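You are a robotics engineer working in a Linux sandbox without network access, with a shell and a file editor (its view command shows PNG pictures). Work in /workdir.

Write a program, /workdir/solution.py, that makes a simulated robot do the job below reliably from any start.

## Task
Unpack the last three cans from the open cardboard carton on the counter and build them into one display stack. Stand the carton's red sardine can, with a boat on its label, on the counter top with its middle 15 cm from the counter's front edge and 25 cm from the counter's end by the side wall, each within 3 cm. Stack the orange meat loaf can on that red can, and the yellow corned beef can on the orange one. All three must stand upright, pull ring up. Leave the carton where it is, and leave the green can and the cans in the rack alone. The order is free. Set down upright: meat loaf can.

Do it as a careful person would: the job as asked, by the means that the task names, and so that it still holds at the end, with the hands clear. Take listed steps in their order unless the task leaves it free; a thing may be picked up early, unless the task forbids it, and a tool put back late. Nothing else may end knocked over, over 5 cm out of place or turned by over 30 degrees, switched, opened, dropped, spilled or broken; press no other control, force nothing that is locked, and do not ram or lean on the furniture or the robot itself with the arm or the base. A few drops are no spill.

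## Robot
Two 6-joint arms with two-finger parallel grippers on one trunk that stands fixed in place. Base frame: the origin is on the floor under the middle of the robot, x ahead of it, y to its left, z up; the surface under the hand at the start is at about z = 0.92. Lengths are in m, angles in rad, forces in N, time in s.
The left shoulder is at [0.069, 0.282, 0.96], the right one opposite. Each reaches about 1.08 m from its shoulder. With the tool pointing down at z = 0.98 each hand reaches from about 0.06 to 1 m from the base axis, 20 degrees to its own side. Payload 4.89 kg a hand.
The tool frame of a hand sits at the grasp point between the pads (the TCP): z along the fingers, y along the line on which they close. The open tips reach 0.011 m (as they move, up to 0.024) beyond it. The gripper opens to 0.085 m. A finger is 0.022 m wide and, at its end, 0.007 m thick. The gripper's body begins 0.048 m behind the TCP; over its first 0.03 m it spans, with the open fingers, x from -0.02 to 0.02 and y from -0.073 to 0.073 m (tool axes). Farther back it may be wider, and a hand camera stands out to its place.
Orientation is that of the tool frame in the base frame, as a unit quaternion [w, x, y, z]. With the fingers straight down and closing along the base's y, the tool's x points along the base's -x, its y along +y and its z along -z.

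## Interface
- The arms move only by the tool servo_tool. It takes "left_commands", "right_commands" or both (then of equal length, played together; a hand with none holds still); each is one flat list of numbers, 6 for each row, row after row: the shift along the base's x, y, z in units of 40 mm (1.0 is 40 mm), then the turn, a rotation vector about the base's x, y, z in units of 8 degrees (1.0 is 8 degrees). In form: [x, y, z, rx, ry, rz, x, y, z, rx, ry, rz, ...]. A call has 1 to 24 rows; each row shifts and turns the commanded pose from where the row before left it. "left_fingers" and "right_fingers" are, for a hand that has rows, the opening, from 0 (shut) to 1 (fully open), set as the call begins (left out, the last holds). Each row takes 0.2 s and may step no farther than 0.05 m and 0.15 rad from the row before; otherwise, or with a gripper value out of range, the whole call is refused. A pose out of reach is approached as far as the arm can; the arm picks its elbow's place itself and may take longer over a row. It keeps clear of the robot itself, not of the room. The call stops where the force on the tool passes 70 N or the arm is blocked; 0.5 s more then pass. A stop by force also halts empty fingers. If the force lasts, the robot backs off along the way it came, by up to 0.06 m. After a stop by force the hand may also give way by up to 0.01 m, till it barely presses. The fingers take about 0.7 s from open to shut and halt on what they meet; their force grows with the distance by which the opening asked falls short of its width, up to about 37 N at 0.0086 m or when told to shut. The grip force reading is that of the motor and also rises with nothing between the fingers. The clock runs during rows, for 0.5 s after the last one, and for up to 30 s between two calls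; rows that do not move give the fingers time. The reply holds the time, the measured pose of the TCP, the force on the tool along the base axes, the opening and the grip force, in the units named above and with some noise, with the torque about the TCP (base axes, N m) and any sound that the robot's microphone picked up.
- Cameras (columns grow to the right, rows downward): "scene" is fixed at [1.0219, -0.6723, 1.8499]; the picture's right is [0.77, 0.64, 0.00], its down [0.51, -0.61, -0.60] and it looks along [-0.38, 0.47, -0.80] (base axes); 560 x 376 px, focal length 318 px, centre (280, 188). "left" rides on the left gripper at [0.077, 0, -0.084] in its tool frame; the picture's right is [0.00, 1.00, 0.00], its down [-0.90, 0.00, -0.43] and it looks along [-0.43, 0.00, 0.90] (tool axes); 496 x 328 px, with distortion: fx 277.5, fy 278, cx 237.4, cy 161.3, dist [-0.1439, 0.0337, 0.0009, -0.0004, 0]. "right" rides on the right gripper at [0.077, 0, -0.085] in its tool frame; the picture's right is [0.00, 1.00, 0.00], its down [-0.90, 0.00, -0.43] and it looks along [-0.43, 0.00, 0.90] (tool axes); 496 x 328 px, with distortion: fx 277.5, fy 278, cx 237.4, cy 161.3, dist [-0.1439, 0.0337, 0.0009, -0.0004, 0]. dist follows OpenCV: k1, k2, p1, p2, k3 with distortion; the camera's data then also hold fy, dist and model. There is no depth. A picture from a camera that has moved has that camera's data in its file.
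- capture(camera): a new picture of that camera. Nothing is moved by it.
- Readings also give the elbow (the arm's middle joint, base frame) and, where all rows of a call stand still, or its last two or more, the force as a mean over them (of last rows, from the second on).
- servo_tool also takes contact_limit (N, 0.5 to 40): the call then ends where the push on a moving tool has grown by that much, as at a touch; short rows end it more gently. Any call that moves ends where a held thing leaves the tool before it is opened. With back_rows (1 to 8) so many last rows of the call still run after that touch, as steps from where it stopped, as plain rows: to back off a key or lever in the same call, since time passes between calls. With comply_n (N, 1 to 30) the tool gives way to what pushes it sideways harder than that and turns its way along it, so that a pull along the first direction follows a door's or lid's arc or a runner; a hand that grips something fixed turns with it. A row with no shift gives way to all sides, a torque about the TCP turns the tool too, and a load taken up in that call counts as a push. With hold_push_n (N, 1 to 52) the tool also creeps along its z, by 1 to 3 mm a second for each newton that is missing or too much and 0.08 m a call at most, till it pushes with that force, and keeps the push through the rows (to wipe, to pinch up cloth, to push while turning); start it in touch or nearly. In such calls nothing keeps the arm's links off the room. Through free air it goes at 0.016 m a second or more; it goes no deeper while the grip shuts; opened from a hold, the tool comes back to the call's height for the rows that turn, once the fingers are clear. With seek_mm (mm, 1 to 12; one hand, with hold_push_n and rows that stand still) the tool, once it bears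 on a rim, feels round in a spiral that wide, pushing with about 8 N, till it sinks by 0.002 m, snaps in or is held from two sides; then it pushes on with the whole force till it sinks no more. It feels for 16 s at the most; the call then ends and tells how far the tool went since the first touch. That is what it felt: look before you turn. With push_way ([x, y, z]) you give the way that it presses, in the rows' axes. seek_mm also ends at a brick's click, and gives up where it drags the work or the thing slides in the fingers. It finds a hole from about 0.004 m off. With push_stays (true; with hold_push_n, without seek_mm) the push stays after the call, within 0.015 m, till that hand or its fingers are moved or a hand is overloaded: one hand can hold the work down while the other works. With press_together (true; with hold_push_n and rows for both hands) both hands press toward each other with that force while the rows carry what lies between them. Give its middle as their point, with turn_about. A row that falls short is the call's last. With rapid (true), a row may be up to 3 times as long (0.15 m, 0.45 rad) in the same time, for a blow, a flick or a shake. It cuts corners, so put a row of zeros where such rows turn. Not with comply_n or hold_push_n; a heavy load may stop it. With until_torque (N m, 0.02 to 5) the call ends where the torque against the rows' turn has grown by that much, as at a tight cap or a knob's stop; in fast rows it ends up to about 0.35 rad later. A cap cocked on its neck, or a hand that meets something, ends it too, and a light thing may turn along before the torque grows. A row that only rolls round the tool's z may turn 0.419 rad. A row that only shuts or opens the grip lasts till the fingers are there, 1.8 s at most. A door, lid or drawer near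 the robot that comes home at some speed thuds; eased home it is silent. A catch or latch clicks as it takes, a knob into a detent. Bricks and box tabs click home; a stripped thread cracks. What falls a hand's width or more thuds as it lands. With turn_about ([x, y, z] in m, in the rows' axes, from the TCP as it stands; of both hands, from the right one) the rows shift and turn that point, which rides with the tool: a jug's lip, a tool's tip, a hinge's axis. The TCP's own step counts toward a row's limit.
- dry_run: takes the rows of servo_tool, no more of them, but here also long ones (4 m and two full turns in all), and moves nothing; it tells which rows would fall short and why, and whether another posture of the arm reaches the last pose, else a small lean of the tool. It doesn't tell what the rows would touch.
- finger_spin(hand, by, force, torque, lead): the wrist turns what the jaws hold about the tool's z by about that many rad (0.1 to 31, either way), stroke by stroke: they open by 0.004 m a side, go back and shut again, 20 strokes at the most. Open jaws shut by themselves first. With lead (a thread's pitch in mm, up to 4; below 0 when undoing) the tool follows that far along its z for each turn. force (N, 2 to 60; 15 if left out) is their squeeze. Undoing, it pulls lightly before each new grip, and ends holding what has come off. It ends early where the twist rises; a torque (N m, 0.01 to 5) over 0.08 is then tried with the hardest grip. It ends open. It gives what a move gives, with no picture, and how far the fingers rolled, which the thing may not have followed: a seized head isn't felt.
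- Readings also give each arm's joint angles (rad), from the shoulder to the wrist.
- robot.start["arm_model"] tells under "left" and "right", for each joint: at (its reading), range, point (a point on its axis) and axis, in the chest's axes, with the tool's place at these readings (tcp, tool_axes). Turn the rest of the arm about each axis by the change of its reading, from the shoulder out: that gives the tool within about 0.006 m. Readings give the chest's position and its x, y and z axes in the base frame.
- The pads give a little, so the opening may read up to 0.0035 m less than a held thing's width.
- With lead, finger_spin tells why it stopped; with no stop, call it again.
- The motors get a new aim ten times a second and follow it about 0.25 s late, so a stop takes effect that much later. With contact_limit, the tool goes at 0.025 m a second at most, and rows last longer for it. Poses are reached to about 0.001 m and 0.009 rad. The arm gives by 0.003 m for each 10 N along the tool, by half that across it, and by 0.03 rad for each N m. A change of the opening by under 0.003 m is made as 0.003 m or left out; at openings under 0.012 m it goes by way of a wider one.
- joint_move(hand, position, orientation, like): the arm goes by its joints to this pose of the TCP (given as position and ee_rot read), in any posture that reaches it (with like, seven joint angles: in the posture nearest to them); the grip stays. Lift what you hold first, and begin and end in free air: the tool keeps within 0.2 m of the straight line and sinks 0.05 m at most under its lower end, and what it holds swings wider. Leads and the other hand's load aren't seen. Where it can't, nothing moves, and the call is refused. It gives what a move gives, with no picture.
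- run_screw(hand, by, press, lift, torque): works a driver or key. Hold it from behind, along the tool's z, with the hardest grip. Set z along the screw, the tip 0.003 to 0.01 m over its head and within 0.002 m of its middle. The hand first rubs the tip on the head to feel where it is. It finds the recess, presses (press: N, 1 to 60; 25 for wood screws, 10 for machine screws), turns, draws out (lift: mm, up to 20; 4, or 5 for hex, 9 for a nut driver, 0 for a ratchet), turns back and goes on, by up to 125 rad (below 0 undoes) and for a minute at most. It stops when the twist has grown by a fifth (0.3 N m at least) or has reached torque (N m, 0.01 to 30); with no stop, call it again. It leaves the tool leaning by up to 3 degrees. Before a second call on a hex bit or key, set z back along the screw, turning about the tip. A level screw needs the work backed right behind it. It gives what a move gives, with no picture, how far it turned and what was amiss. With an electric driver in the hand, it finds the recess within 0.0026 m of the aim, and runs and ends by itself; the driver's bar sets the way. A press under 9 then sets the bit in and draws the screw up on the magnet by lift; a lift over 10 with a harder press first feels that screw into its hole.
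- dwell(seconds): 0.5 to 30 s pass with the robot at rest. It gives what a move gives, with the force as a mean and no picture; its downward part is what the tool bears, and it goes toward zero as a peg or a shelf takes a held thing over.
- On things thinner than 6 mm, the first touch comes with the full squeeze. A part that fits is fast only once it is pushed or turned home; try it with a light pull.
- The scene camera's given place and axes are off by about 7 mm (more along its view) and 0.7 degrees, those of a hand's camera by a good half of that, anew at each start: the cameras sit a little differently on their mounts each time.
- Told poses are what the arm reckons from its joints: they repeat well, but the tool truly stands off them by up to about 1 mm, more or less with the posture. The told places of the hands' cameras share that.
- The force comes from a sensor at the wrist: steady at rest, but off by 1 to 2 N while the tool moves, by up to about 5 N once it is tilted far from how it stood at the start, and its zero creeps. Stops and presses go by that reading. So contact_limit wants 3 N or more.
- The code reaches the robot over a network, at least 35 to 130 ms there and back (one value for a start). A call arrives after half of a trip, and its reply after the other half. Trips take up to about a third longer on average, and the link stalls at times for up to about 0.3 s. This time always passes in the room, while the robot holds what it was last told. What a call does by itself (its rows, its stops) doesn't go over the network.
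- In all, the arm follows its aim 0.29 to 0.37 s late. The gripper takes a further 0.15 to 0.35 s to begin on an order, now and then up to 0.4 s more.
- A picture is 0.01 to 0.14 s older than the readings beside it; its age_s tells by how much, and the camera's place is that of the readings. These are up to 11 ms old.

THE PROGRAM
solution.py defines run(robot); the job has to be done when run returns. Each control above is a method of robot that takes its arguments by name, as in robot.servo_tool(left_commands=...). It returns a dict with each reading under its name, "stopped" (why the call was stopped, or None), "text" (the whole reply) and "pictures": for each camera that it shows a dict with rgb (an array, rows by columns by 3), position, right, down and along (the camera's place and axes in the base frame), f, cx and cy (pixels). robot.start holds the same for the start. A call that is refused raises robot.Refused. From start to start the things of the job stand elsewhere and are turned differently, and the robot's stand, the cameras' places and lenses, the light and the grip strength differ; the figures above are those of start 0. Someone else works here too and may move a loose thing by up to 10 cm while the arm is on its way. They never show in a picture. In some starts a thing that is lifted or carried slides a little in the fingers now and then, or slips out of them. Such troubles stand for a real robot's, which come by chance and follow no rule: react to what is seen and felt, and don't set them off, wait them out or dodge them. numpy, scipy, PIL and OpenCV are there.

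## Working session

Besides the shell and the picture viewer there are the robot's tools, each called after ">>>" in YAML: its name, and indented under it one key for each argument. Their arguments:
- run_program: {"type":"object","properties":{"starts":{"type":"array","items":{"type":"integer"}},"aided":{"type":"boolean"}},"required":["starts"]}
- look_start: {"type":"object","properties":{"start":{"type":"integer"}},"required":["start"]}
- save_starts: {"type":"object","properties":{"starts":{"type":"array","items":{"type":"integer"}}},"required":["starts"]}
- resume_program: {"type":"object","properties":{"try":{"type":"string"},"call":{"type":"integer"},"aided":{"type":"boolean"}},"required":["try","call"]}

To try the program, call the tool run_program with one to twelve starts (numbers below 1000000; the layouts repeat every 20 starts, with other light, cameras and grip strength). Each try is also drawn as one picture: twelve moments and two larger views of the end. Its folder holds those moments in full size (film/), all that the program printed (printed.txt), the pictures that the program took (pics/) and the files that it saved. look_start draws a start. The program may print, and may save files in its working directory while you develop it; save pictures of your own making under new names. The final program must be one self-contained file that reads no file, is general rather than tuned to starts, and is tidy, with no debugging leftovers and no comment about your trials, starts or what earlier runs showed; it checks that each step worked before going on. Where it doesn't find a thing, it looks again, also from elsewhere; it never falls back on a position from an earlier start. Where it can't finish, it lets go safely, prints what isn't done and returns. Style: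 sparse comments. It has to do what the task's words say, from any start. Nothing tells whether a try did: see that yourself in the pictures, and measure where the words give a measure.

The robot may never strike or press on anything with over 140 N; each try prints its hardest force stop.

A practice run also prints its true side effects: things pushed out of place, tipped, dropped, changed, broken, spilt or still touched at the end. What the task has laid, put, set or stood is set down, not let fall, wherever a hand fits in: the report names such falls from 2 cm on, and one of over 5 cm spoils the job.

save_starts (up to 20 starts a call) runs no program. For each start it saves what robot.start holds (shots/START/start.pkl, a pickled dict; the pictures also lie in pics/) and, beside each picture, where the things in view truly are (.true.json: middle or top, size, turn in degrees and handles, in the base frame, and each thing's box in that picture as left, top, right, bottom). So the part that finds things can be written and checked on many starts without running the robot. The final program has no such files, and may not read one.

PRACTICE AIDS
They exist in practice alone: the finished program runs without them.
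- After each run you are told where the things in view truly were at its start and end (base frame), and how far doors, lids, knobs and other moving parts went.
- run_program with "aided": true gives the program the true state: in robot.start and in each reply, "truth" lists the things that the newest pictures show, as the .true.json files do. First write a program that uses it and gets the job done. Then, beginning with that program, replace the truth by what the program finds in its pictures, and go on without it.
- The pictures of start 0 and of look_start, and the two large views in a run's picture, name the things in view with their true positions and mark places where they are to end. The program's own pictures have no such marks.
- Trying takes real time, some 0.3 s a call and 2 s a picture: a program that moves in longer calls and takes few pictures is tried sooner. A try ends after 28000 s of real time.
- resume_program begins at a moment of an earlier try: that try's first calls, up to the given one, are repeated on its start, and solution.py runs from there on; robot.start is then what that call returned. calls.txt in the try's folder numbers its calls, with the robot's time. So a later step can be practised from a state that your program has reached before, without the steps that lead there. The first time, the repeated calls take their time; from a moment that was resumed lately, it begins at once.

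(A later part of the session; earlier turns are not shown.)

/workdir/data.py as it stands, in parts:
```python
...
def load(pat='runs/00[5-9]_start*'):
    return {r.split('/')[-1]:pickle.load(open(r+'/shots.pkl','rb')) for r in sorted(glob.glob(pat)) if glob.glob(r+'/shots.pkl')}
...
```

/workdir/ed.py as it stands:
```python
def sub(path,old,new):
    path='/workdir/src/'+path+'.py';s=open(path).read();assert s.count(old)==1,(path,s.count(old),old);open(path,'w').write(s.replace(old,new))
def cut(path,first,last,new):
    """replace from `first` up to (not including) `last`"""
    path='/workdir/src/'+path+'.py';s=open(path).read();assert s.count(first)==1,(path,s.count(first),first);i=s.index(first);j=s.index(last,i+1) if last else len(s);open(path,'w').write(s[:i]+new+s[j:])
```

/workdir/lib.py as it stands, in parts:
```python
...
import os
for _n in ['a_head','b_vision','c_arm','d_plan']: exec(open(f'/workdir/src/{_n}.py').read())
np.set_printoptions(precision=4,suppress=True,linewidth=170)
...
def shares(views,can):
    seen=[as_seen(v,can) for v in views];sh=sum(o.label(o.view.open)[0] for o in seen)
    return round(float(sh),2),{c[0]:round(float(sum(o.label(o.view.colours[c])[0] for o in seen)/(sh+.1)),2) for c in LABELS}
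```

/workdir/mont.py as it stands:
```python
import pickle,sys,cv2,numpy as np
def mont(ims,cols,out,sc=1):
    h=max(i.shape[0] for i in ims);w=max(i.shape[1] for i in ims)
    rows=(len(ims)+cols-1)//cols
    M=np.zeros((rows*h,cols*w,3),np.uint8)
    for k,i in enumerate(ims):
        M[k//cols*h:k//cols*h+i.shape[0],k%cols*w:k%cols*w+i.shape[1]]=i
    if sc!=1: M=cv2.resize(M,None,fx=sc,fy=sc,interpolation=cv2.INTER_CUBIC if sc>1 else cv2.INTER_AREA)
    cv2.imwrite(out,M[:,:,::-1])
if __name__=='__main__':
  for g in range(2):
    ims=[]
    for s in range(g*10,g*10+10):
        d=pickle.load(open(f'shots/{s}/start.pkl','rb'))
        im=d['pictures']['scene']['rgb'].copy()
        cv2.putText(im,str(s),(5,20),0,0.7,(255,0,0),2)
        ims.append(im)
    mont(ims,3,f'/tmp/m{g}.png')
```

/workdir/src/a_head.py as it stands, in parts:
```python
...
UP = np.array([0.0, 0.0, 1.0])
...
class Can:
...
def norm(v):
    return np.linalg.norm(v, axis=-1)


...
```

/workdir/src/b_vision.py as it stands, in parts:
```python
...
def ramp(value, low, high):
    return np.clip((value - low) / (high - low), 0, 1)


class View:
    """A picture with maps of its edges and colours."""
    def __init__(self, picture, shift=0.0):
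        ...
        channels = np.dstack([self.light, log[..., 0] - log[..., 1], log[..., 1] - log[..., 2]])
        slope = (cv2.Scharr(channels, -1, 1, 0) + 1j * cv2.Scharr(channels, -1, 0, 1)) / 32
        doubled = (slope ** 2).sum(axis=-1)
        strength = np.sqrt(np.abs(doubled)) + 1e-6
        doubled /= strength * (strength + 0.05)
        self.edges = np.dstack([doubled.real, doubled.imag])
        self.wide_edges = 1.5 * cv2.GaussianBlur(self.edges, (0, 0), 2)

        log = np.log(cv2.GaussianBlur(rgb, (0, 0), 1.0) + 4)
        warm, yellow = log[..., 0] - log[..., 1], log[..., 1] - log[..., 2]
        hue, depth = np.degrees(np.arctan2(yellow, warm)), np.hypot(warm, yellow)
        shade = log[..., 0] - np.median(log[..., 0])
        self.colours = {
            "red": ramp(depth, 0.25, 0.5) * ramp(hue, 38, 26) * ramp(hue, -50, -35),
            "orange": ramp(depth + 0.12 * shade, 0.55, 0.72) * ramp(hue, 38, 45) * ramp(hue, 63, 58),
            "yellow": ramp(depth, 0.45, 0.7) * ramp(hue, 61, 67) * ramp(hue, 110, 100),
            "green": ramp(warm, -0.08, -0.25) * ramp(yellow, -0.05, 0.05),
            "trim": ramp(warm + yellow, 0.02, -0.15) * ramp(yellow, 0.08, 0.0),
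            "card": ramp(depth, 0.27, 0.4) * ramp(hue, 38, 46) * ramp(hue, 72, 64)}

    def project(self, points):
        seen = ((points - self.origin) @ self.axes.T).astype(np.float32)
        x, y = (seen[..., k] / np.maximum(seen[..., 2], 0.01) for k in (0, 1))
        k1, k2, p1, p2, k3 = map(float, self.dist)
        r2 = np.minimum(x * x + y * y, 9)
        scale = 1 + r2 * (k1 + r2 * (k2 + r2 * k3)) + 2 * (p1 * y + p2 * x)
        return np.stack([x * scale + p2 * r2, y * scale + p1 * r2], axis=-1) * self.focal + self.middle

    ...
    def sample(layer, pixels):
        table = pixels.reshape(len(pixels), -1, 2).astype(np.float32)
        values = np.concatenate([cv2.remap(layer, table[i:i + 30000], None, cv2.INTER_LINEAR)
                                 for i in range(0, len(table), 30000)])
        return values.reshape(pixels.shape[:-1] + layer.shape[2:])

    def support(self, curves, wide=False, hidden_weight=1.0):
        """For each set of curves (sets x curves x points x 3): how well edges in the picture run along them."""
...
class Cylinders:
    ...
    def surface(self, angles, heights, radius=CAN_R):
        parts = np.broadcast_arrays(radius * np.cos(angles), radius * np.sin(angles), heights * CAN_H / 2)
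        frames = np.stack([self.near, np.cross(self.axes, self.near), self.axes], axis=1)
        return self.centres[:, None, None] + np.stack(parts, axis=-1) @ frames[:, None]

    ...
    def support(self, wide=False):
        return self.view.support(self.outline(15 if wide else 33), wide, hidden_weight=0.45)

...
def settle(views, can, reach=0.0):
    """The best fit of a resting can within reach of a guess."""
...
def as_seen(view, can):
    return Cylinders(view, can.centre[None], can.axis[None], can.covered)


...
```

>>> run_program:
  starts: [1000,1001,1002,1003,1004,1005,1006,1007,1008,1009,1010,1011]
  aided: false

```text
start 1000: the program ran to its end; ended at 444 s after 193 calls; force stops 0; side effects: none; picture: runs/021_start1000/film.png
truly, at the start (base frame, m): boat-label sardine can middle [0.708, 0.075, 0.968], turned -90.0 degrees; meat loaf can middle [0.648, 0.15, 0.968], turned -90.0 degrees; corned beef can middle [0.708, 0.225, 0.968], turned -90.0 degrees; sardine carton right flap middle [0.678, -0.021, 1.017], turned to 186.0 degrees (shut 0.0, open 194.0); sardine carton front flap middle [0.566, 0.15, 0.983], turned to 248.0 degrees (shut 0.0, open 252.0); cloth drawer middle [0.598, -0.141, 0.848], slid to 0.0 (shut 0.0, open 0.28); sardine carton left flap middle [0.678, 0.32, 1.017], turned to 186.0 degrees (shut 0.0, open 194.0); sardine carton middle [0.678, 0.15, 0.97], turned -90.0 degrees; fish-label sardine can middle [0.828, -0.18, 0.964], turned -90.0 degrees
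truly, at the end (base frame, m): boat-label sardine can middle [0.587, -0.217, 0.964], turned -110.0 degrees; meat loaf can middle [0.587, -0.217, 1.051], turned -85.0 degrees; corned beef can middle [0.586, -0.217, 1.139], turned 41.0 degrees; sardine carton left flap middle [0.678, 0.321, 1.017], turned to 186.1 degrees (shut 0.0, open 194.0); sardine carton front flap middle [0.566, 0.15, 0.983], turned to 248.0 degrees (shut 0.0, open 252.0)
truly, parts that move: sardine carton right flap turns from 0 (shut) to 194 (open) degrees: 186 at the start, 186 to 186.1 on the way, 186.1 at the end; sardine carton front flap turns from 0 (shut) to 252 (open) degrees: 248 at the start, 248 to 248 on the way, 248 at the end; cloth drawer slides from 0 (shut) to 280 (open) mm: 0 at the start, 0 to 0 on the way, 0 at the end; sardine carton left flap turns from 0 (shut) to 194 (open) degrees: 186 at the start, 186 to 186.1 on the way, 186.1 at the end; sardine carton back flap turns from 0 (shut) to 196 (open) degrees: 192.1 at the start, 192.1 to 192.1 on the way, 192.1 at the end; card drawer slides from 0 (shut) to 280 (open) mm: 0 at the start, 0 to 0 on the way, 0 at the end
Setback: stopped in row 6 (left hand): the held thing left the tool.
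Setback: stopped in row 17 (right hand): the held thing left the tool.
Setback: stopped in row 15 (right hand): the force on the tool changed by as much as was asked.
Setback: stopped in row 6 (right hand): the held thing left the tool.
Setback: stopped in row 6 (right hand): the held thing left the tool.
The three cans are stacked.

start 1001: the program ran to its end; ended at 333 s after 148 calls; force stops 0; side effects: none; picture: runs/021_start1001/film.png
truly, at the start (base frame, m): boat-label sardine can middle [0.65, 0.093, 0.968], turned -90.0 degrees; counter top top [0.67, 0.15, 0.92], turned -90.0 degrees; meat loaf can middle [0.59, 0.168, 0.968], turned -90.0 degrees; corned beef can middle [0.65, 0.243, 0.968], turned -90.0 degrees; sardine carton left flap middle [0.62, 0.338, 1.017], turned to 186.0 degrees (shut 0.0, open 194.0); sardine carton front flap middle [0.508, 0.168, 0.983], turned to 248.0 degrees (shut 0.0, open 252.0); sardine carton middle [0.62, 0.168, 0.97], turned -90.0 degrees; sardine carton right flap middle [0.62, -0.003, 1.017], turned to 186.0 degrees (shut 0.0, open 194.0); sardine carton back flap middle [0.76, 0.168, 1.016], turned to 192.1 degrees (shut 0.0, open 196.0); card drawer middle [0.548, 0.432, 0.848], slid to 0.0 (shut 0.0, open 0.28)
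truly, at the end (base frame, m): boat-label sardine can middle [0.538, -0.21, 0.964], turned -109.0 degrees; counter top top [0.67, 0.15, 0.92], turned -90.0 degrees; meat loaf can middle [0.539, -0.211, 1.051], turned -72.0 degrees; corned beef can middle [0.539, -0.214, 1.139], turned 129.0 degrees; sardine carton left flap middle [0.62, 0.338, 1.017], turned to 186.1 degrees (shut 0.0, open 194.0); sardine carton front flap middle [0.509, 0.168, 0.983], turned to 248.0 degrees (shut 0.0, open 252.0)
truly, parts that move: sardine carton left flap turns from 0 (shut) to 194 (open) degrees: 186 at the start, 186 to 186.1 on the way, 186.1 at the end; sardine carton front flap turns from 0 (shut) to 252 (open) degrees: 248 at the start, 248 to 248 on the way, 248 at the end; sardine carton right flap turns from 0 (shut) to 194 (open) degrees: 186 at the start, 186 to 186.1 on the way, 186.1 at the end; sardine carton back flap turns from 0 (shut) to 196 (open) degrees: 192.1 at the start, 192.1 to 192.2 on the way, 192.2 at the end; card drawer slides from 0 (shut) to 280 (open) mm: 0 at the start, 0 to 0 on the way, 0 at the end; cloth drawer slides from 0 (shut) to 280 (open) mm: 0 at the start, 0 to 0 on the way, 0 at the end
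Setback: stopped in row 7 (left hand): the held thing left the tool.
Setback: stopped in row 13 (left hand): the held thing left the tool.
Setback: stopped in row 5 (right hand): the held thing left the tool.
Setback: stopped in row 5 (right hand): the held thing left the tool.
The three cans are stacked.

start 1002: the program ran to its end; ended at 167 s after 72 calls; force stops 0; side effects: none; picture: runs/021_start1002/film.png
truly, at the start (base frame, m): boat-label sardine can middle [0.7, 0.084, 0.968], turned -90.0 degrees; counter top top [0.72, 0.15, 0.92], turned -90.0 degrees; meat loaf can middle [0.64, 0.159, 0.968], turned -90.0 degrees; corned beef can middle [0.7, 0.234, 0.968], turned -90.0 degrees; sardine carton right flap middle [0.67, -0.012, 1.017], turned to 186.0 degrees (shut 0.0, open 194.0); sardine carton front flap middle [0.558, 0.159, 0.983], turned to 248.0 degrees (shut 0.0, open 252.0); cloth drawer middle [0.598, -0.141, 0.848], slid to 0.0 (shut 0.0, open 0.28); sardine carton left flap middle [0.67, 0.329, 1.017], turned to 186.0 degrees (shut 0.0, open 194.0); sardine carton middle [0.67, 0.159, 0.97], turned -90.0 degrees; fish-label sardine can middle [0.82, -0.171, 0.964], turned -90.0 degrees
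truly, at the end (base frame, m): boat-label sardine can middle [0.585, -0.21, 0.964], turned -91.0 degrees; counter top top [0.72, 0.15, 0.92], turned -90.0 degrees; meat loaf can middle [0.588, -0.21, 1.051], turned -47.0 degrees; corned beef can middle [0.591, -0.21, 1.139], turned -60.0 degrees; sardine carton left flap middle [0.67, 0.329, 1.017], turned to 186.1 degrees (shut 0.0, open 194.0); sardine carton front flap middle [0.559, 0.159, 0.983], turned to 248.0 degrees (shut 0.0, open 252.0)
truly, parts that move: sardine carton right flap turns from 0 (shut) to 194 (open) degrees: 186 at the start, 186 to 186.1 on the way, 186.1 at the end; sardine carton front flap turns from 0 (shut) to 252 (open) degrees: 248 at the start, 248 to 248 on the way, 248 at the end; cloth drawer slides from 0 (shut) to 280 (open) mm: 0 at the start, 0 to 0 on the way, 0 at the end; sardine carton left flap turns from 0 (shut) to 194 (open) degrees: 186 at the start, 186 to 186.1 on the way, 186.1 at the end; sardine carton back flap turns from 0 (shut) to 196 (open) degrees: 192.1 at the start, 192.1 to 192.2 on the way, 192.2 at the end; card drawer slides from 0 (shut) to 280 (open) mm: 0 at the start, 0 to 0 on the way, 0 at the end
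Setback: stopped in row 7 (left hand): the held thing left the tool.
The three cans are stacked.

start 1003: the program ran to its end; ended at 127 s after 58 calls; force stops 0; side effects: none; picture: runs/021_start1003/film.png
truly, at the start (base frame, m): boat-label sardine can middle [0.7, 0.143, 0.968], turned -90.0 degrees; meat loaf can middle [0.64, 0.218, 0.968], turned -90.0 degrees; corned beef can middle [0.7, 0.293, 0.968], turned -90.0 degrees; sardine carton front flap middle [0.558, 0.218, 0.983], turned to 248.0 degrees (shut 0.0, open 252.0); sardine carton left flap middle [0.67, 0.389, 1.017], turned to 186.0 degrees (shut 0.0, open 194.0); sardine carton right flap middle [0.67, 0.047, 1.017], turned to 186.0 degrees (shut 0.0, open 194.0); sardine carton middle [0.67, 0.218, 0.97], turned -90.0 degrees; cloth drawer middle [0.598, -0.091, 0.848], slid to 0.0 (shut 0.0, open 0.28)
truly, at the end (base frame, m): boat-label sardine can middle [0.588, -0.168, 0.964], turned -99.0 degrees; meat loaf can middle [0.589, -0.171, 1.051], turned -80.0 degrees; corned beef can middle [0.591, -0.171, 1.139], turned -60.0 degrees; sardine carton left flap middle [0.67, 0.389, 1.017], turned to 186.0 degrees (shut 0.0, open 194.0); sardine carton front flap middle [0.558, 0.218, 0.983], turned to 248.0 degrees (shut 0.0, open 252.0)
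truly, parts that move: sardine carton front flap turns from 0 (shut) to 252 (open) degrees: 248 at the start, 248 to 248 on the way, 248 at the end; sardine carton left flap turns from 0 (shut) to 194 (open) degrees: 186 at the start, 186 to 186 on the way, 186 at the end; sardine carton right flap turns from 0 (shut) to 194 (open) degrees: 186 at the start, 186 to 186 on the way, 186 at the end; cloth drawer slides from 0 (shut) to 280 (open) mm: 0 at the start, 0 to 0 on the way, 0 at the end; sardine carton back flap turns from 0 (shut) to 196 (open) degrees: 192.1 at the start, 192.1 to 192.1 on the way, 192.1 at the end; card drawer slides from 0 (shut) to 280 (open) mm: 0 at the start, 0 to 0 on the way, 0 at the end
The three cans are stacked.

start 1004: the program ran to its end; ended at 122 s after 56 calls; force stops 0; side effects: none; picture: runs/021_start1004/film.png
truly, at the start (base frame, m): boat-label sardine can middle [0.65, 0.137, 0.968], turned -90.0 degrees; counter top top [0.67, 0.2, 0.92], turned -90.0 degrees; meat loaf can middle [0.59, 0.212, 0.968], turned -90.0 degrees; corned beef can middle [0.65, 0.287, 0.968], turned -90.0 degrees; sardine carton left flap middle [0.62, 0.382, 1.017], turned to 186.0 degrees (shut 0.0, open 194.0); sardine carton front flap middle [0.508, 0.212, 0.983], turned to 248.0 degrees (shut 0.0, open 252.0); sardine carton right flap middle [0.62, 0.041, 1.017], turned to 186.0 degrees (shut 0.0, open 194.0); sardine carton middle [0.62, 0.212, 0.97], turned -90.0 degrees; sardine carton back flap middle [0.76, 0.212, 1.016], turned to 192.1 degrees (shut 0.0, open 196.0); card drawer middle [0.548, 0.482, 0.848], slid to 0.0 (shut 0.0, open 0.28); cloth drawer middle [0.548, -0.091, 0.848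], slid to 0.0 (shut 0.0, open 0.28)
truly, at the end (base frame, m): boat-label sardine can middle [0.537, -0.16, 0.964], turned -100.0 degrees; counter top top [0.67, 0.2, 0.92], turned -90.0 degrees; meat loaf can middle [0.536, -0.16, 1.051], turned -90.0 degrees; corned beef can middle [0.537, -0.161, 1.139], turned -110.0 degrees; sardine carton left flap middle [0.62, 0.382, 1.017], turned to 186.0 degrees (shut 0.0, open 194.0); sardine carton front flap middle [0.509, 0.212, 0.983], turned to 248.0 degrees (shut 0.0, open 252.0); sardine carton middle [0.62, 0.212, 0.97], turned -90.0 degrees
truly, parts that move: sardine carton left flap turns from 0 (shut) to 194 (open) degrees: 186 at the start, 186 to 186 on the way, 186 at the end; sardine carton front flap turns from 0 (shut) to 252 (open) degrees: 248 at the start, 248 to 248 on the way, 248 at the end; sardine carton right flap turns from 0 (shut) to 194 (open) degrees: 186 at the start, 186 to 186 on the way, 186 at the end; sardine carton back flap turns from 0 (shut) to 196 (open) degrees: 192.1 at the start, 192.1 to 192.1 on the way, 192.1 at the end; card drawer slides from 0 (shut) to 280 (open) mm: 0 at the start, 0 to 0 on the way, 0 at the end; cloth drawer slides from 0 (shut) to 280 (open) mm: 0 at the start, 0 to 0 on the way, 0 at the end
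The three cans are stacked.

start 1005: the program ran to its end; ended at 357 s after 151 calls; force stops 0; side effects: none; picture: runs/021_start1005/film.png
truly, at the start (base frame, m): boat-label sardine can middle [0.71, 0.025, 0.968], turned -90.0 degrees; meat loaf can middle [0.65, 0.1, 0.968], turned -90.0 degrees; corned beef can middle [0.71, 0.175, 0.968], turned -90.0 degrees; sardine carton front flap middle [0.568, 0.1, 0.983], turned to 248.0 degrees (shut 0.0, open 252.0); sardine carton left flap middle [0.68, 0.271, 1.017], turned to 186.0 degrees (shut 0.0, open 194.0); sardine carton right flap middle [0.68, -0.071, 1.017], turned to 186.0 degrees (shut 0.0, open 194.0); sardine carton middle [0.68, 0.1, 0.97], turned -90.0 degrees
truly, at the end (base frame, m): boat-label sardine can middle [0.589, -0.264, 0.964], turned -105.0 degrees; counter top top [0.72, 0.1, 0.92], turned -90.0 degrees; meat loaf can middle [0.588, -0.264, 1.051], turned -83.0 degrees; corned beef can middle [0.59, -0.262, 1.139], turned -57.0 degrees; sardine carton left flap middle [0.68, 0.271, 1.017], turned to 186.1 degrees (shut 0.0, open 194.0)
truly, parts that move: sardine carton front flap turns from 0 (shut) to 252 (open) degrees: 248 at the start, 248 to 248.1 on the way, 248.1 at the end; sardine carton left flap turns from 0 (shut) to 194 (open) degrees: 186 at the start, 186 to 186.1 on the way, 186.1 at the end; sardine carton right flap turns from 0 (shut) to 194 (open) degrees: 186 at the start, 186 to 186.1 on the way, 186.1 at the end; sardine carton back flap turns from 0 (shut) to 196 (open) degrees: 192.1 at the start, 192.1 to 192.2 on the way, 192.2 at the end; card drawer slides from 0 (shut) to 280 (open) mm: 0 at the start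, 0 to 0 on the way, 0 at the end; cloth drawer slides from 0 (shut) to 280 (open) mm: 0 at the start, 0 to 0 on the way, 0 at the end
Setback: stopped in row 7 (right hand): the held thing left the tool.
Setback: stopped in row 5 (right hand): the held thing left the tool.
Setback: stopped in row 6 (right hand): the held thing left the tool.
Setback: stopped in row 5 (right hand): the held thing left the tool.
Setback: stopped in row 5 (right hand): the held thing left the tool.
The three cans are stacked.

start 1006: the program ran to its end; ended at 337 s after 135 calls; force stops 0; side effects: none; picture: runs/021_start1006/film.png
truly, at the start (base frame, m): boat-label sardine can middle [0.7, 0.094, 0.968], turned -90.0 degrees; counter top top [0.72, 0.15, 0.92], turned -90.0 degrees; meat loaf can middle [0.64, 0.169, 0.968], turned -90.0 degrees; corned beef can middle [0.7, 0.244, 0.968], turned -90.0 degrees; sardine carton right flap middle [0.67, -0.002, 1.017], turned to 186.0 degrees (shut 0.0, open 194.0); sardine carton front flap middle [0.558, 0.169, 0.983], turned to 248.0 degrees (shut 0.0, open 252.0); cloth drawer middle [0.598, -0.141, 0.848], slid to 0.0 (shut 0.0, open 0.28); sardine carton middle [0.67, 0.169, 0.97], turned -90.0 degrees; fish-label sardine can middle [0.82, -0.161, 0.964], turned -90.0 degrees
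truly, at the end (base frame, m): boat-label sardine can middle [0.588, -0.214, 0.964], turned -110.0 degrees; counter top top [0.72, 0.15, 0.92], turned -90.0 degrees; meat loaf can middle [0.587, -0.216, 1.051], turned -70.0 degrees; corned beef can middle [0.586, -0.214, 1.139], turned -60.0 degrees; sardine carton left flap middle [0.67, 0.339, 1.017], turned to 186.0 degrees (shut 0.0, open 194.0); sardine carton front flap middle [0.559, 0.169, 0.983], turned to 248.0 degrees (shut 0.0, open 252.0)
truly, parts that move: sardine carton right flap turns from 0 (shut) to 194 (open) degrees: 186 at the start, 186 to 186 on the way, 186 at the end; sardine carton front flap turns from 0 (shut) to 252 (open) degrees: 248 at the start, 248 to 248 on the way, 248 at the end; cloth drawer slides from 0 (shut) to 280 (open) mm: 0 at the start, 0 to 0 on the way, 0 at the end; sardine carton left flap turns from 0 (shut) to 194 (open) degrees: 186 at the start, 186 to 186 on the way, 186 at the end; sardine carton back flap turns from 0 (shut) to 196 (open) degrees: 192.1 at the start, 192.1 to 192.1 on the way, 192.1 at the end; card drawer slides from 0 (shut) to 280 (open) mm: 0 at the start, 0 to 0 on the way, 0 at the end
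Setback: the stack is not as it should be.
Setback: the orange can was not found.
The three cans are stacked.

start 1007: the program ran to its end; ended at 125 s after 56 calls; force stops 0; side effects: none; picture: runs/021_start1007/film.png
truly, at the start (base frame, m): boat-label sardine can middle [0.75, 0.097, 0.968], turned -90.0 degrees; counter top top [0.77, 0.15, 0.92], turned -90.0 degrees; meat loaf can middle [0.69, 0.172, 0.968], turned -90.0 degrees; corned beef can middle [0.75, 0.247, 0.968], turned -90.0 degrees; sardine carton front flap middle [0.608, 0.172, 0.983], turned to 248.0 degrees (shut 0.0, open 252.0); sardine carton left flap middle [0.72, 0.342, 1.017], turned to 186.0 degrees (shut 0.0, open 194.0); sardine carton middle [0.72, 0.172, 0.97], turned -90.0 degrees
truly, at the end (base frame, m): boat-label sardine can middle [0.638, -0.215, 0.964], turned -100.0 degrees; counter top top [0.77, 0.15, 0.92], turned -90.0 degrees; meat loaf can middle [0.64, -0.218, 1.051], turned -60.0 degrees; corned beef can middle [0.641, -0.216, 1.139], turned -60.0 degrees; sardine carton left flap middle [0.72, 0.342, 1.017], turned to 186.0 degrees (shut 0.0, open 194.0); sardine carton front flap middle [0.609, 0.172, 0.983], turned to 248.0 degrees (shut 0.0, open 252.0)
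truly, parts that move: sardine carton front flap turns from 0 (shut) to 252 (open) degrees: 248 at the start, 248 to 248 on the way, 248 at the end; sardine carton left flap turns from 0 (shut) to 194 (open) degrees: 186 at the start, 186 to 186 on the way, 186 at the end; sardine carton back flap turns from 0 (shut) to 196 (open) degrees: 192.1 at the start, 192.1 to 192.1 on the way, 192.1 at the end; sardine carton right flap turns from 0 (shut) to 194 (open) degrees: 186 at the start, 186 to 186 on the way, 186 at the end; card drawer slides from 0 (shut) to 280 (open) mm: 0 at the start, 0 to 0 on the way, 0 at the end; cloth drawer slides from 0 (shut) to 280 (open) mm: 0 at the start, 0 to 0 on the way, 0 at the end
The three cans are stacked.

start 1008: the program ran to its end; ended at 126 s after 58 calls; force stops 0; side effects: none; picture: runs/021_start1008/film.png
truly, at the start (base frame, m): boat-label sardine can middle [0.7, 0.09, 0.968], turned -90.0 degrees; counter top top [0.72, 0.15, 0.92], turned -90.0 degrees; meat loaf can middle [0.64, 0.165, 0.968], turned -90.0 degrees; corned beef can middle [0.7, 0.24, 0.968], turned -90.0 degrees; sardine carton left flap middle [0.67, 0.335, 1.017], turned to 186.0 degrees (shut 0.0, open 194.0); sardine carton front flap middle [0.558, 0.165, 0.983], turned to 248.0 degrees (shut 0.0, open 252.0); sardine carton right flap middle [0.67, -0.006, 1.017], turned to 186.0 degrees (shut 0.0, open 194.0); sardine carton middle [0.67, 0.165, 0.97], turned -90.0 degrees
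truly, at the end (base frame, m): boat-label sardine can middle [0.587, -0.218, 0.964], turned -115.0 degrees; counter top top [0.72, 0.15, 0.92], turned -90.0 degrees; meat loaf can middle [0.587, -0.219, 1.051], turned -72.0 degrees; corned beef can middle [0.588, -0.218, 1.139], turned -67.0 degrees; sardine carton left flap middle [0.67, 0.335, 1.017], turned to 186.0 degrees (shut 0.0, open 194.0); sardine carton front flap middle [0.559, 0.165, 0.983], turned to 248.0 degrees (shut 0.0, open 252.0)
truly, parts that move: sardine carton left flap turns from 0 (shut) to 194 (open) degrees: 186 at the start, 186 to 186 on the way, 186 at the end; sardine carton front flap turns from 0 (shut) to 252 (open) degrees: 248 at the start, 248 to 248 on the way, 248 at the end; sardine carton right flap turns from 0 (shut) to 194 (open) degrees: 186 at the start, 186 to 186 on the way, 186 at the end; sardine carton back flap turns from 0 (shut) to 196 (open) degrees: 192.1 at the start, 192.1 to 192.1 on the way, 192.1 at the end; card drawer slides from 0 (shut) to 280 (open) mm: 0 at the start, 0 to 0 on the way, 0 at the end; cloth drawer slides from 0 (shut) to 280 (open) mm: 0 at the start, 0 to 0 on the way, 0 at the end
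The three cans are stacked.

start 1009: the program ran to its end; ended at 212 s after 93 calls; force stops 0; side effects: none; picture: runs/021_start1009/film.png
truly, at the start (base frame, m): boat-label sardine can middle [0.71, 0.125, 0.968], turned -90.0 degrees; meat loaf can middle [0.65, 0.2, 0.968], turned -90.0 degrees; corned beef can middle [0.71, 0.275, 0.968], turned -90.0 degrees; sardine carton front flap middle [0.568, 0.2, 0.983], turned to 248.0 degrees (shut 0.0, open 252.0); sardine carton left flap middle [0.68, 0.37, 1.017], turned to 186.0 degrees (shut 0.0, open 194.0); sardine carton right flap middle [0.68, 0.029, 1.017], turned to 186.0 degrees (shut 0.0, open 194.0); sardine carton middle [0.68, 0.2, 0.97], turned -90.0 degrees; cloth drawer middle [0.598, -0.091, 0.848], slid to 0.0 (shut 0.0, open 0.28); sardine carton back flap middle [0.82, 0.2, 1.016], turned to 192.1 degrees (shut 0.0, open 196.0)
truly, at the end (base frame, m): boat-label sardine can middle [0.586, -0.166, 0.964], turned -96.0 degrees; counter top top [0.72, 0.2, 0.92], turned -90.0 degrees; meat loaf can middle [0.586, -0.167, 1.051], turned -90.0 degrees; corned beef can middle [0.584, -0.166, 1.139], turned -59.0 degrees; sardine carton left flap middle [0.68, 0.371, 1.017], turned to 186.1 degrees (shut 0.0, open 194.0); sardine carton front flap middle [0.568, 0.2, 0.983], turned to 248.0 degrees (shut 0.0, open 252.0)
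truly, parts that move: sardine carton front flap turns from 0 (shut) to 252 (open) degrees: 248 at the start, 248 to 248 on the way, 248 at the end; sardine carton left flap turns from 0 (shut) to 194 (open) degrees: 186 at the start, 186 to 186.1 on the way, 186.1 at the end; sardine carton right flap turns from 0 (shut) to 194 (open) degrees: 186 at the start, 186 to 186.1 on the way, 186.1 at the end; cloth drawer slides from 0 (shut) to 280 (open) mm: 0 at the start, 0 to 0 on the way, 0 at the end; sardine carton back flap turns from 0 (shut) to 196 (open) degrees: 192.1 at the start, 192.1 to 192.1 on the way, 192.1 at the end; card drawer slides from 0 (shut) to 280 (open) mm: 0 at the start, 0 to 0 on the way, 0 at the end
Setback: stopped in row 5 (left hand): the held thing left the tool.
Setback: stopped in row 17 (right hand): the held thing left the tool.
The three cans are stacked.

start 1010: the program ran to its end; ended at 157 s after 72 calls; force stops 0; side effects: none; picture: runs/021_start1010/film.png
truly, at the start (base frame, m): boat-label sardine can middle [0.65, 0.043, 0.968], turned -90.0 degrees; counter top top [0.67, 0.1, 0.92], turned -90.0 degrees; meat loaf can middle [0.59, 0.118, 0.968], turned -90.0 degrees; corned beef can middle [0.65, 0.193, 0.968], turned -90.0 degrees; sardine carton left flap middle [0.62, 0.289, 1.017], turned to 186.0 degrees (shut 0.0, open 194.0); sardine carton front flap middle [0.508, 0.118, 0.983], turned to 248.0 degrees (shut 0.0, open 252.0); sardine carton middle [0.62, 0.118, 0.97], turned -90.0 degrees; sardine carton back flap middle [0.76, 0.118, 1.016], turned to 192.1 degrees (shut 0.0, open 196.0); sardine carton right flap middle [0.62, -0.053, 1.017], turned to 186.0 degrees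 (shut 0.0, open 194.0); card drawer middle [0.548, 0.382, 0.848], slid to 0.0 (shut 0.0, open 0.28)
truly, at the end (base frame, m): boat-label sardine can middle [0.539, -0.265, 0.964], turned -91.0 degrees; counter top top [0.67, 0.1, 0.92], turned -90.0 degrees; meat loaf can middle [0.539, -0.264, 1.051], turned -76.0 degrees; corned beef can middle [0.539, -0.264, 1.139], turned -62.0 degrees; sardine carton left flap middle [0.62, 0.288, 1.017], turned to 186.0 degrees (shut 0.0, open 194.0); sardine carton front flap middle [0.509, 0.118, 0.983], turned to 248.0 degrees (shut 0.0, open 252.0)
truly, parts that move: sardine carton left flap turns from 0 (shut) to 194 (open) degrees: 186 at the start, 186 to 186 on the way, 186 at the end; sardine carton front flap turns from 0 (shut) to 252 (open) degrees: 248 at the start, 248 to 248 on the way, 248 at the end; sardine carton back flap turns from 0 (shut) to 196 (open) degrees: 192.1 at the start, 192.1 to 192.1 on the way, 192.1 at the end; sardine carton right flap turns from 0 (shut) to 194 (open) degrees: 186 at the start, 186 to 186 on the way, 186 at the end; card drawer slides from 0 (shut) to 280 (open) mm: 0 at the start, 0 to 0 on the way, 0 at the end; cloth drawer slides from 0 (shut) to 280 (open) mm: 0 at the start, 0 to 0 on the way, 0 at the end
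Setback: stopped in row 12 (left hand): the held thing left the tool.
The three cans are stacked.

start 1011: the program ran to its end; ended at 175 s after 76 calls; force stops 0; side effects: none; picture: runs/021_start1011/film.png
truly, at the start (base frame, m): boat-label sardine can middle [0.65, 0.096, 0.968], turned -90.0 degrees; counter top top [0.67, 0.15, 0.92], turned -90.0 degrees; meat loaf can middle [0.59, 0.171, 0.968], turned -90.0 degrees; corned beef can middle [0.65, 0.246, 0.968], turned -90.0 degrees; sardine carton right flap middle [0.62, 0.0, 1.017], turned to 186.0 degrees (shut 0.0, open 194.0); sardine carton left flap middle [0.62, 0.341, 1.017], turned to 186.0 degrees (shut 0.0, open 194.0); sardine carton front flap middle [0.508, 0.171, 0.983], turned to 248.0 degrees (shut 0.0, open 252.0); cloth drawer middle [0.548, -0.141, 0.848], slid to 0.0 (shut 0.0, open 0.28); sardine carton middle [0.62, 0.171, 0.97], turned -90.0 degrees; fish-label sardine can middle [0.77, -0.159, 0.964], turned -90.0 degrees; sardine carton back flap middle [0.76, 0.171, 1.016], turned to 192.1 degrees (shut 0.0, open 196.0); card drawer middle [0.548, 0.432, 0.848], slid to 0.0 (shut 0.0, open 0.28)
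truly, at the end (base frame, m): boat-label sardine can middle [0.539, -0.215, 0.964], turned -112.0 degrees; counter top top [0.67, 0.15, 0.92], turned -90.0 degrees; meat loaf can middle [0.538, -0.217, 1.051], turned -80.0 degrees; corned beef can middle [0.538, -0.218, 1.139], turned -66.0 degrees; sardine carton left flap middle [0.62, 0.341, 1.017], turned to 186.1 degrees (shut 0.0, open 194.0); sardine carton front flap middle [0.509, 0.171, 0.983], turned to 248.0 degrees (shut 0.0, open 252.0)
truly, parts that move: sardine carton right flap turns from 0 (shut) to 194 (open) degrees: 186 at the start, 186 to 186.1 on the way, 186.1 at the end; sardine carton left flap turns from 0 (shut) to 194 (open) degrees: 186 at the start, 186 to 186.1 on the way, 186.1 at the end; sardine carton front flap turns from 0 (shut) to 252 (open) degrees: 248 at the start, 248 to 248 on the way, 248 at the end; cloth drawer slides from 0 (shut) to 280 (open) mm: 0 at the start, 0 to 0 on the way, 0 at the end; sardine carton back flap turns from 0 (shut) to 196 (open) degrees: 192.1 at the start, 192.1 to 192.2 on the way, 192.2 at the end; card drawer slides from 0 (shut) to 280 (open) mm: 0 at the start, 0 to 0 on the way, 0 at the end
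Setback: stopped in row 5 (right hand): the held thing left the tool.
The three cans are stacked.
```

```bash
cd /workdir && ls runs/021_start1006/pics | head -8; ls runs/021_start1006/pics/*.png | wc -l; ls runs/021_start1006/pics/*.png | xargs -n1 basename | tr '\n' ' '; echo; cat runs/021_start1006/pics/$(ls runs/021_start1006/pics | grep json | sed -n 20p) | tr -d ' \n' | cut -c1-600; echo; grep -n capture runs/021_start1006/calls.txt | awk '{printf "%s ", $2}'; cat data.py | head -30
```

```text
000_left.json
000_left.png
000_right.json
000_right.png
000_scene.json
000_scene.png
004_right.json
004_right.png
54
000_left.png 000_right.png 000_scene.png 004_right.png 006_left.png 009_left.png 012_left.png 018_left.png 021_left.png 029_left.png 032_left.png 038_left.png 041_left.png 049_left.png 054_right.png 060_right.png 063_right.png 070_right.png 073_right.png 075_right.png 079_left.png 082_left.png 086_right.png 088_right.png 091_right.png 093_right.png 096_right.png 098_right.png 101_right.png 104_left.png 107_left.png 109_left.png 112_left.png 114_left.png 117_left.png 120_left.png 123_left.png 126_right.png 129_right.png 132_right.png 134_right.png 137_right.png 139_right.png 141_right.png 145_left.png 147_left.png 150_left.png 152_left.png 154_left.png 157_left.png 160_left.png 162_left.png 166_left.png 168_left.png 
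{"position":[0.369,-0.2146,1.3127],"right":[-0.0029,1.0,-0.0059],"down":[0.7651,0.006,0.6439],"along":[0.6439,-0.0027,-0.7651],"f":277.5,"cx":237.4,"cy":161.3,"fy":278.0,"dist":[-0.1439,0.0337,0.0009,-0.0004,0],"model":"radial","age_s":0.082}

6.6 10.5 14.7 20.6 31.1 35.3 46.1 52.0 62.6 66.7 78.1 89.6 100.3 105.5 116.5 119.4 124.4 131.5 135.6 143.8 148.9 154.1 158.0 164.4 170.6 176.2 184.2 190.4 197.4 203.8 209.8 215.4 223.1 227.1 235.2 240.2 246.9 250.8 257.0 263.1 268.3 275.9 281.5 288.0 294.0 299.5 304.7 311.6 315.2 325.0 331.4 import pickle,glob,numpy as np
NAMES={'red':'boat-label sardine can','orange':'meat loaf can','yellow':'corned beef can','green':'fish-label sardine can'}
def load(pat='runs/00[5-9]_start*'):
    return {r.split('/')[-1]:pickle.load(open(r+'/shots.pkl','rb')) for r in sorted(glob.glob(pat)) if glob.glob(r+'/shots.pkl')}
def true_cans(s,Can):
    out={}
    for k,n in NAMES.items():
        if n not in s['T']: continue
        t=s['T'][n]
        if t['tilt']<3: ax=np.array([0,0,1.])
        elif 87<t['tilt']<93:
            a=np.radians(t['yaw']+90);ax=np.array([np.cos(a),np.sin(a),0]);d=s['extra'].get('dirs',{}).get(k)
            if d is not None and d@ax<0: ax=-ax
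        else: continue
        out[k]=Can(np.array(t['centre']),ax)
    return out
```

```bash
cd /workdir && cat > t_o.py <<'EOF'
from lib import *
import json
from PIL import Image
def pic(run,n):
    d=json.load(open(f'runs/{run}/pics/{n}.json'));d={k:np.array(v) if isinstance(v,list) else v for k,v in d.items()};d['rgb']=np.array(Image.open(f'runs/{run}/pics/{n}.png').convert('RGB'));return d
if __name__=='__main__':
  ims=[];ms=[]
  for n in ('073_right','075_right','166_left','168_left'):
    p=pic('021_start1006',n);v=View(p)
    c=Can(np.array([.587,-.216,1.051]),UP,True);c=settle([v],c,.006)
    px=v.project(c.centre[None])[0].astype(int);x,y=px
    pts=as_seen(v,c).surface(as_seen(v,c).half_angle*np.linspace(-.6,.6,9),np.linspace(-.8,.8,9)[:,None]);rgb=v.sample(cv2.GaussianBlur(p['rgb'].astype(np.float32),(0,0),1),v.project(pts)).reshape(-1,3)
    L=np.log(rgb+4);w,yl=L[:,0]-L[:,1],L[:,1]-L[:,2];hue=np.degrees(np.arctan2(yl,w));dep=np.hypot(w,yl)
    print(n,round(support(v,c),2),shares([v],c),'hue',np.percentile(hue[dep>.5],[10,50,90]).round() if (dep>.5).any() else None,'depth',np.percentile(dep,[10,50,90]).round(2),'R',np.median(rgb[:,0]),np.median(p['rgb'][...,0]))
    crop=lambda im: np.pad(im,((100,100),(100,100),(0,0)))[y:y+200,x+20:x+180]
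    ims.append(crop(p['rgb']));ims.append(crop((np.dstack([v.colours[k] for k in('red','orange','yellow')])*255).astype(np.uint8)))
  mont(ims,8,'/tmp/a.png',1.2)
EOF
python t_o.py
```

```text
073_right 0.62 (1.0, {'r': 0.0, 'o': 0.13, 'y': 0.14, 'g': 0.0}) hue [48. 64. 84.] depth [0.01 0.47 0.68] R 246.1843 190.0
075_right 0.63 (1.0, {'r': 0.0, 'o': 0.23, 'y': 0.24, 'g': 0.0}) hue [53. 65. 73.] depth [0.23 0.62 0.75] R 247.55301 161.0
166_left 0.0 (0.0, {'r': 0.0, 'o': 0.0, 'y': 0.0, 'g': 0.0}) hue None depth [0.29 0.29 0.29] R 65.985985 95.0
168_left 0.64 (1.0, {'r': 0.0, 'o': 0.45, 'y': 0.0, 'g': 0.0}) hue [48. 51. 54.] depth [0.06 0.64 0.81] R 156.0656 109.0
```

View /tmp/a.png

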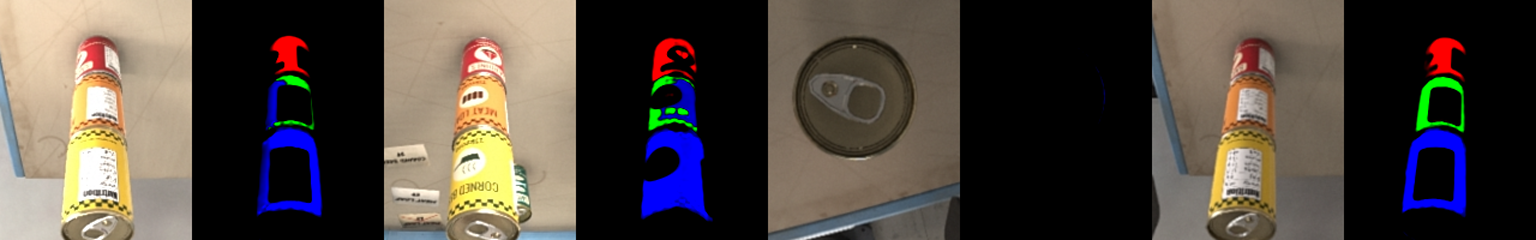

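```bash
cd /workdir && cat > t_hue.py <<'EOF'
from t_o import *
import glob
out={'orange':[],'yellow':[]}
def take(p,k,c,src):
    v=View(p);c=settle([v],c,.004);cy=as_seen(v,c)
    if support(v,c)<.5 or cy.side_shown[0]<.8: return
    pts=cy.surface(cy.half_angle*np.linspace(-.6,.6,9),np.linspace(-.8,.8,9)[:,None]);rgb=v.sample(cv2.GaussianBlur(p['rgb'].astype(np.float32),(0,0),1),v.project(pts)).reshape(-1,3)
    out[k].append((src,rgb))
for f in sorted(glob.glob('runs/01[1-9]_*/shots.pkl')):
    S=pickle.load(open(f,'rb'))
    for i,s in enumerate(S):
        if 'survey' not in s['tag'] and 'ring' not in s['tag']: continue
        T=tc(s);o=np.array(s['T']['sardine carton left flap']['centre'])-[0,.17,0]
        for k in out:
            if k in T and (norm((T[k].centre-o)[:2])>.2): T[k].covered=k=='orange' and T[k].centre[2]>1.04 and 'yellow' in T and T['yellow'].centre[2]>1.13;take(s['pic'],k,T[k],(f,i))
xy={1000:(.587,-.217),1001:(.539,-.212),1002:(.588,-.21),1003:(.59,-.171),1004:(.536,-.16),1005:(.589,-.263),1006:(.587,-.215),1007:(.64,-.217),1008:(.587,-.219),1009:(.585,-.167),1010:(.539,-.264),1011:(.538,-.217)}
for n,p2 in xy.items():
    names=sorted(x.split('/')[-1][:-4] for x in glob.glob(f'runs/021_start{n}/pics/*.png'))
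    for nm in (names[19:] if n==1006 else names[-2:]):
        p=pic(f'021_start{n}',nm);take(p,'orange',Can(np.r_[p2,1.051],UP,True),(n,nm));take(p,'yellow',Can(np.r_[p2,1.139],UP),(n,nm))
pickle.dump(out,open('hue.pkl','wb'))
for k,L in out.items():
    rgb=np.vstack([r for _,r in L]);l=np.log(rgb+4);w,y=l[:,0]-l[:,1],l[:,1]-l[:,2];hue=np.degrees(np.arctan2(y,w));dep=np.hypot(w,y)
    print(k,len(L))
    for a,b in((0,120),(120,200),(200,225),(225,235),(235,243),(243,249),(249,256)):
        m=(dep>.55)&(rgb[:,0]>=a)&(rgb[:,0]<b)
        if m.sum()>5: print('  R',a,b,m.sum(),np.percentile(hue[m],[2,10,50,90,98]).round(),np.percentile(dep[m],[50]).round(2))
EOF
python t_hue.py
```

```text
orange 192
  R 0 120 507 [42. 45. 49. 52. 53.] [0.7]
  R 120 200 4081 [42. 46. 50. 54. 57.] [0.74]
  R 200 225 1441 [46. 49. 53. 56. 57.] [0.74]
  R 225 235 689 [48. 50. 54. 56. 58.] [0.72]
  R 235 243 586 [47. 51. 55. 58. 63.] [0.72]
  R 243 249 455 [49. 51. 54. 59. 68.] [0.68]
  R 249 256 774 [52. 53. 57. 75. 80.] [0.65]
yellow 177
  R 0 120 863 [62. 69. 77. 80. 85.] [0.89]
  R 120 200 4457 [66. 71. 77. 83. 87.] [0.91]
  R 200 225 1458 [70. 74. 79. 84. 87.] [0.88]
  R 225 235 658 [69. 74. 79. 84. 87.] [0.84]
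  R 235 243 639 [69. 75. 80. 85. 88.] [0.84]
  R 243 249 548 [73. 77. 80. 86. 89.] [0.83]
  R 249 256 1287 [74. 78. 83. 90. 90.] [0.79]
```

```bash
cd /workdir && cat > t_hue2.py <<'EOF'
from t_o import *
import glob
H=pickle.load(open('hue.pkl','rb'))
for k,L in H.items():
    res=[]
    for src,rgb in L:
        l=np.log(rgb+4);w,y=l[:,0]-l[:,1],l[:,1]-l[:,2];hue=np.degrees(np.arctan2(y,w));dep=np.hypot(w,y);row=[]
        for lift in (0,8,10,12):
            h=hue-lift*ramp(rgb[:,0],225,245)
            o=(ramp(dep+.04,.55,.72)*ramp(hue,38,45)*ramp(h,63,58)).mean();yy=(ramp(dep,.45,.7)*ramp(h,61,67)*ramp(hue,110,100)).mean()
            a,b=(o,yy) if k=='orange' else (yy,o);row.append(b/(a+1e-3))
        res.append(row)
    res=np.array(res);print(k,[(int((res[:,j]>.5).sum()),int((res[:,j]>.25).sum()),res[:,j].max().round(2)) for j in range(4)])
EOF
python t_hue2.py
```

```text
orange [(8, 9, np.float32(2.47)), (5, 7, np.float32(1.2)), (4, 6, np.float32(0.94)), (2, 4, np.float32(0.53))]
yellow [(0, 1, np.float32(0.26)), (0, 1, np.float32(0.26)), (0, 1, np.float32(0.26)), (0, 1, np.float32(0.26))]
```

```bash
cd /workdir && sed -i 's/(0,8,10,12)/(12,14,16,18)/' t_hue2.py && python t_hue2.py; sed -i 's/(12,14,16,18)/(12,14,16,18)/; s/225,245/235,252/' t_hue2.py && python t_hue2.py
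```

```text
orange [(2, 4, np.float32(0.53)), (0, 4, np.float32(0.41)), (0, 0, np.float32(0.24)), (0, 0, np.float32(0.09))]
yellow [(0, 1, np.float32(0.26)), (0, 1, np.float32(0.26)), (0, 4, np.float32(0.3)), (1, 14, np.float32(0.5))]
orange [(4, 4, np.float32(0.8)), (1, 4, np.float32(0.63)), (0, 1, np.float32(0.4)), (0, 0, np.float32(0.2))]
yellow [(0, 1, np.float32(0.26)), (0, 1, np.float32(0.26)), (0, 2, np.float32(0.28)), (0, 5, np.float32(0.38))]
```

```bash
cd /workdir && python - <<'EOF'
from ed import *
sub('b_vision','''        log = np.log(cv2.GaussianBlur(rgb, (0, 0), 1.0) + 4)
''','''        smooth = cv2.GaussianBlur(rgb, (0, 0), 1.0)
        log = np.log(smooth + 4)
''')
sub('b_vision','''        shade = log[..., 0] - np.median(log[..., 0])
''','''        shade = log[..., 0] - np.median(log[..., 0])
        glare = 16 * ramp(smooth[..., 0], 230, 250)  # overexposed orange looks yellower
''')
sub('b_vision','ramp(hue, 63, 58)','ramp(hue - glare, 63, 58)')
sub('b_vision','ramp(hue, 61, 67)','ramp(hue - glare, 61, 67)')
EOF
python t_o.py; cd runs/021_start1000; ls pics/*.png | xargs -n1 basename | tr '\n' ' '; echo; awk '{printf "%s:%s ", $1,$2}' calls.txt | cut -c380-1200
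```

```text
073_right 0.62 (1.0, {'r': 0.0, 'o': 0.17, 'y': 0.07, 'g': 0.0}) hue [48. 64. 84.] depth [0.01 0.47 0.68] R 246.1843 190.0
075_right 0.63 (1.0, {'r': 0.0, 'o': 0.51, 'y': 0.0, 'g': 0.0}) hue [53. 65. 73.] depth [0.23 0.62 0.75] R 247.55301 161.0
166_left 0.0 (0.0, {'r': 0.0, 'o': 0.0, 'y': 0.0, 'g': 0.0}) hue None depth [0.29 0.29 0.29] R 65.985985 95.0
168_left 0.64 (1.0, {'r': 0.0, 'o': 0.45, 'y': 0.0, 'g': 0.0}) hue [48. 51. 54.] depth [0.06 0.64 0.81] R 156.0656 109.0
000_left.png 000_right.png 000_scene.png 004_right.png 006_left.png 009_left.png 012_left.png 018_left.png 021_left.png 028_left.png 031_left.png 044_left.png 047_left.png 051_left.png 055_right.png 062_right.png 065_right.png 072_right.png 075_right.png 081_right.png 091_left.png 093_left.png 096_left.png 100_left.png 102_left.png 106_right.png 118_left.png 120_left.png 122_left.png 126_left.png 128_left.png 132_right.png 145_left.png 147_left.png 149_left.png 153_left.png 157_right.png 161_right.png 173_left.png 175_left.png 177_left.png 181_left.png 184_left.png 189_right.png 192_right.png 198_right.png 201_right.png 209_right.png 211_right.png 216_right.png 218_right.png 225_right.png 228_right.png 230_right.png 
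.0 50:107.1 51:111.0 52:112.4 53:114.5 54:115.7 55:115.8 56:122.2 57:122.3 58:123.9 59:128.2 60:130.2 61:132.5 62:132.5 63:136.7 64:138.2 65:140.0 66:141.5 67:143.5 68:147.6 69:150.7 70:150.7 71:154.1 72:154.2 73:158.0 74:158.0 75:164.7 76:166.9 77:167.0 78:171.7 79:171.7 80:178.6 81:183.7 82:183.7 83:185.2 84:188.8 85:189.7 86:191.5 87:193.6 88:195.0 89:197.1 90:200.6 91:203.8 92:203.9 93:207.0 94:207.1 95:210.6 96:210.7 97:217.1 98:218.9 99:218.9 100:223.2 101:223.2 102:229.6 103:234.9 104:234.9 105:236.4 106:240.8 107:242.9 108:244.4 109:246.0 110:248.1 111:249.6 112:251.6 113:255.9 114:258.9 115:259.0 116:262.4 117:262.4 118:266.0 119:266.0 120:272.7 121:274.4 122:274.4 123:279.8 124:285.3 125:286.4 126:286.4 127:299.1 128:300.2 129:300.2 130:301.7 131:305.9 132:308.0 133:309.9 134:311.4 135:313.9 136:315.
```

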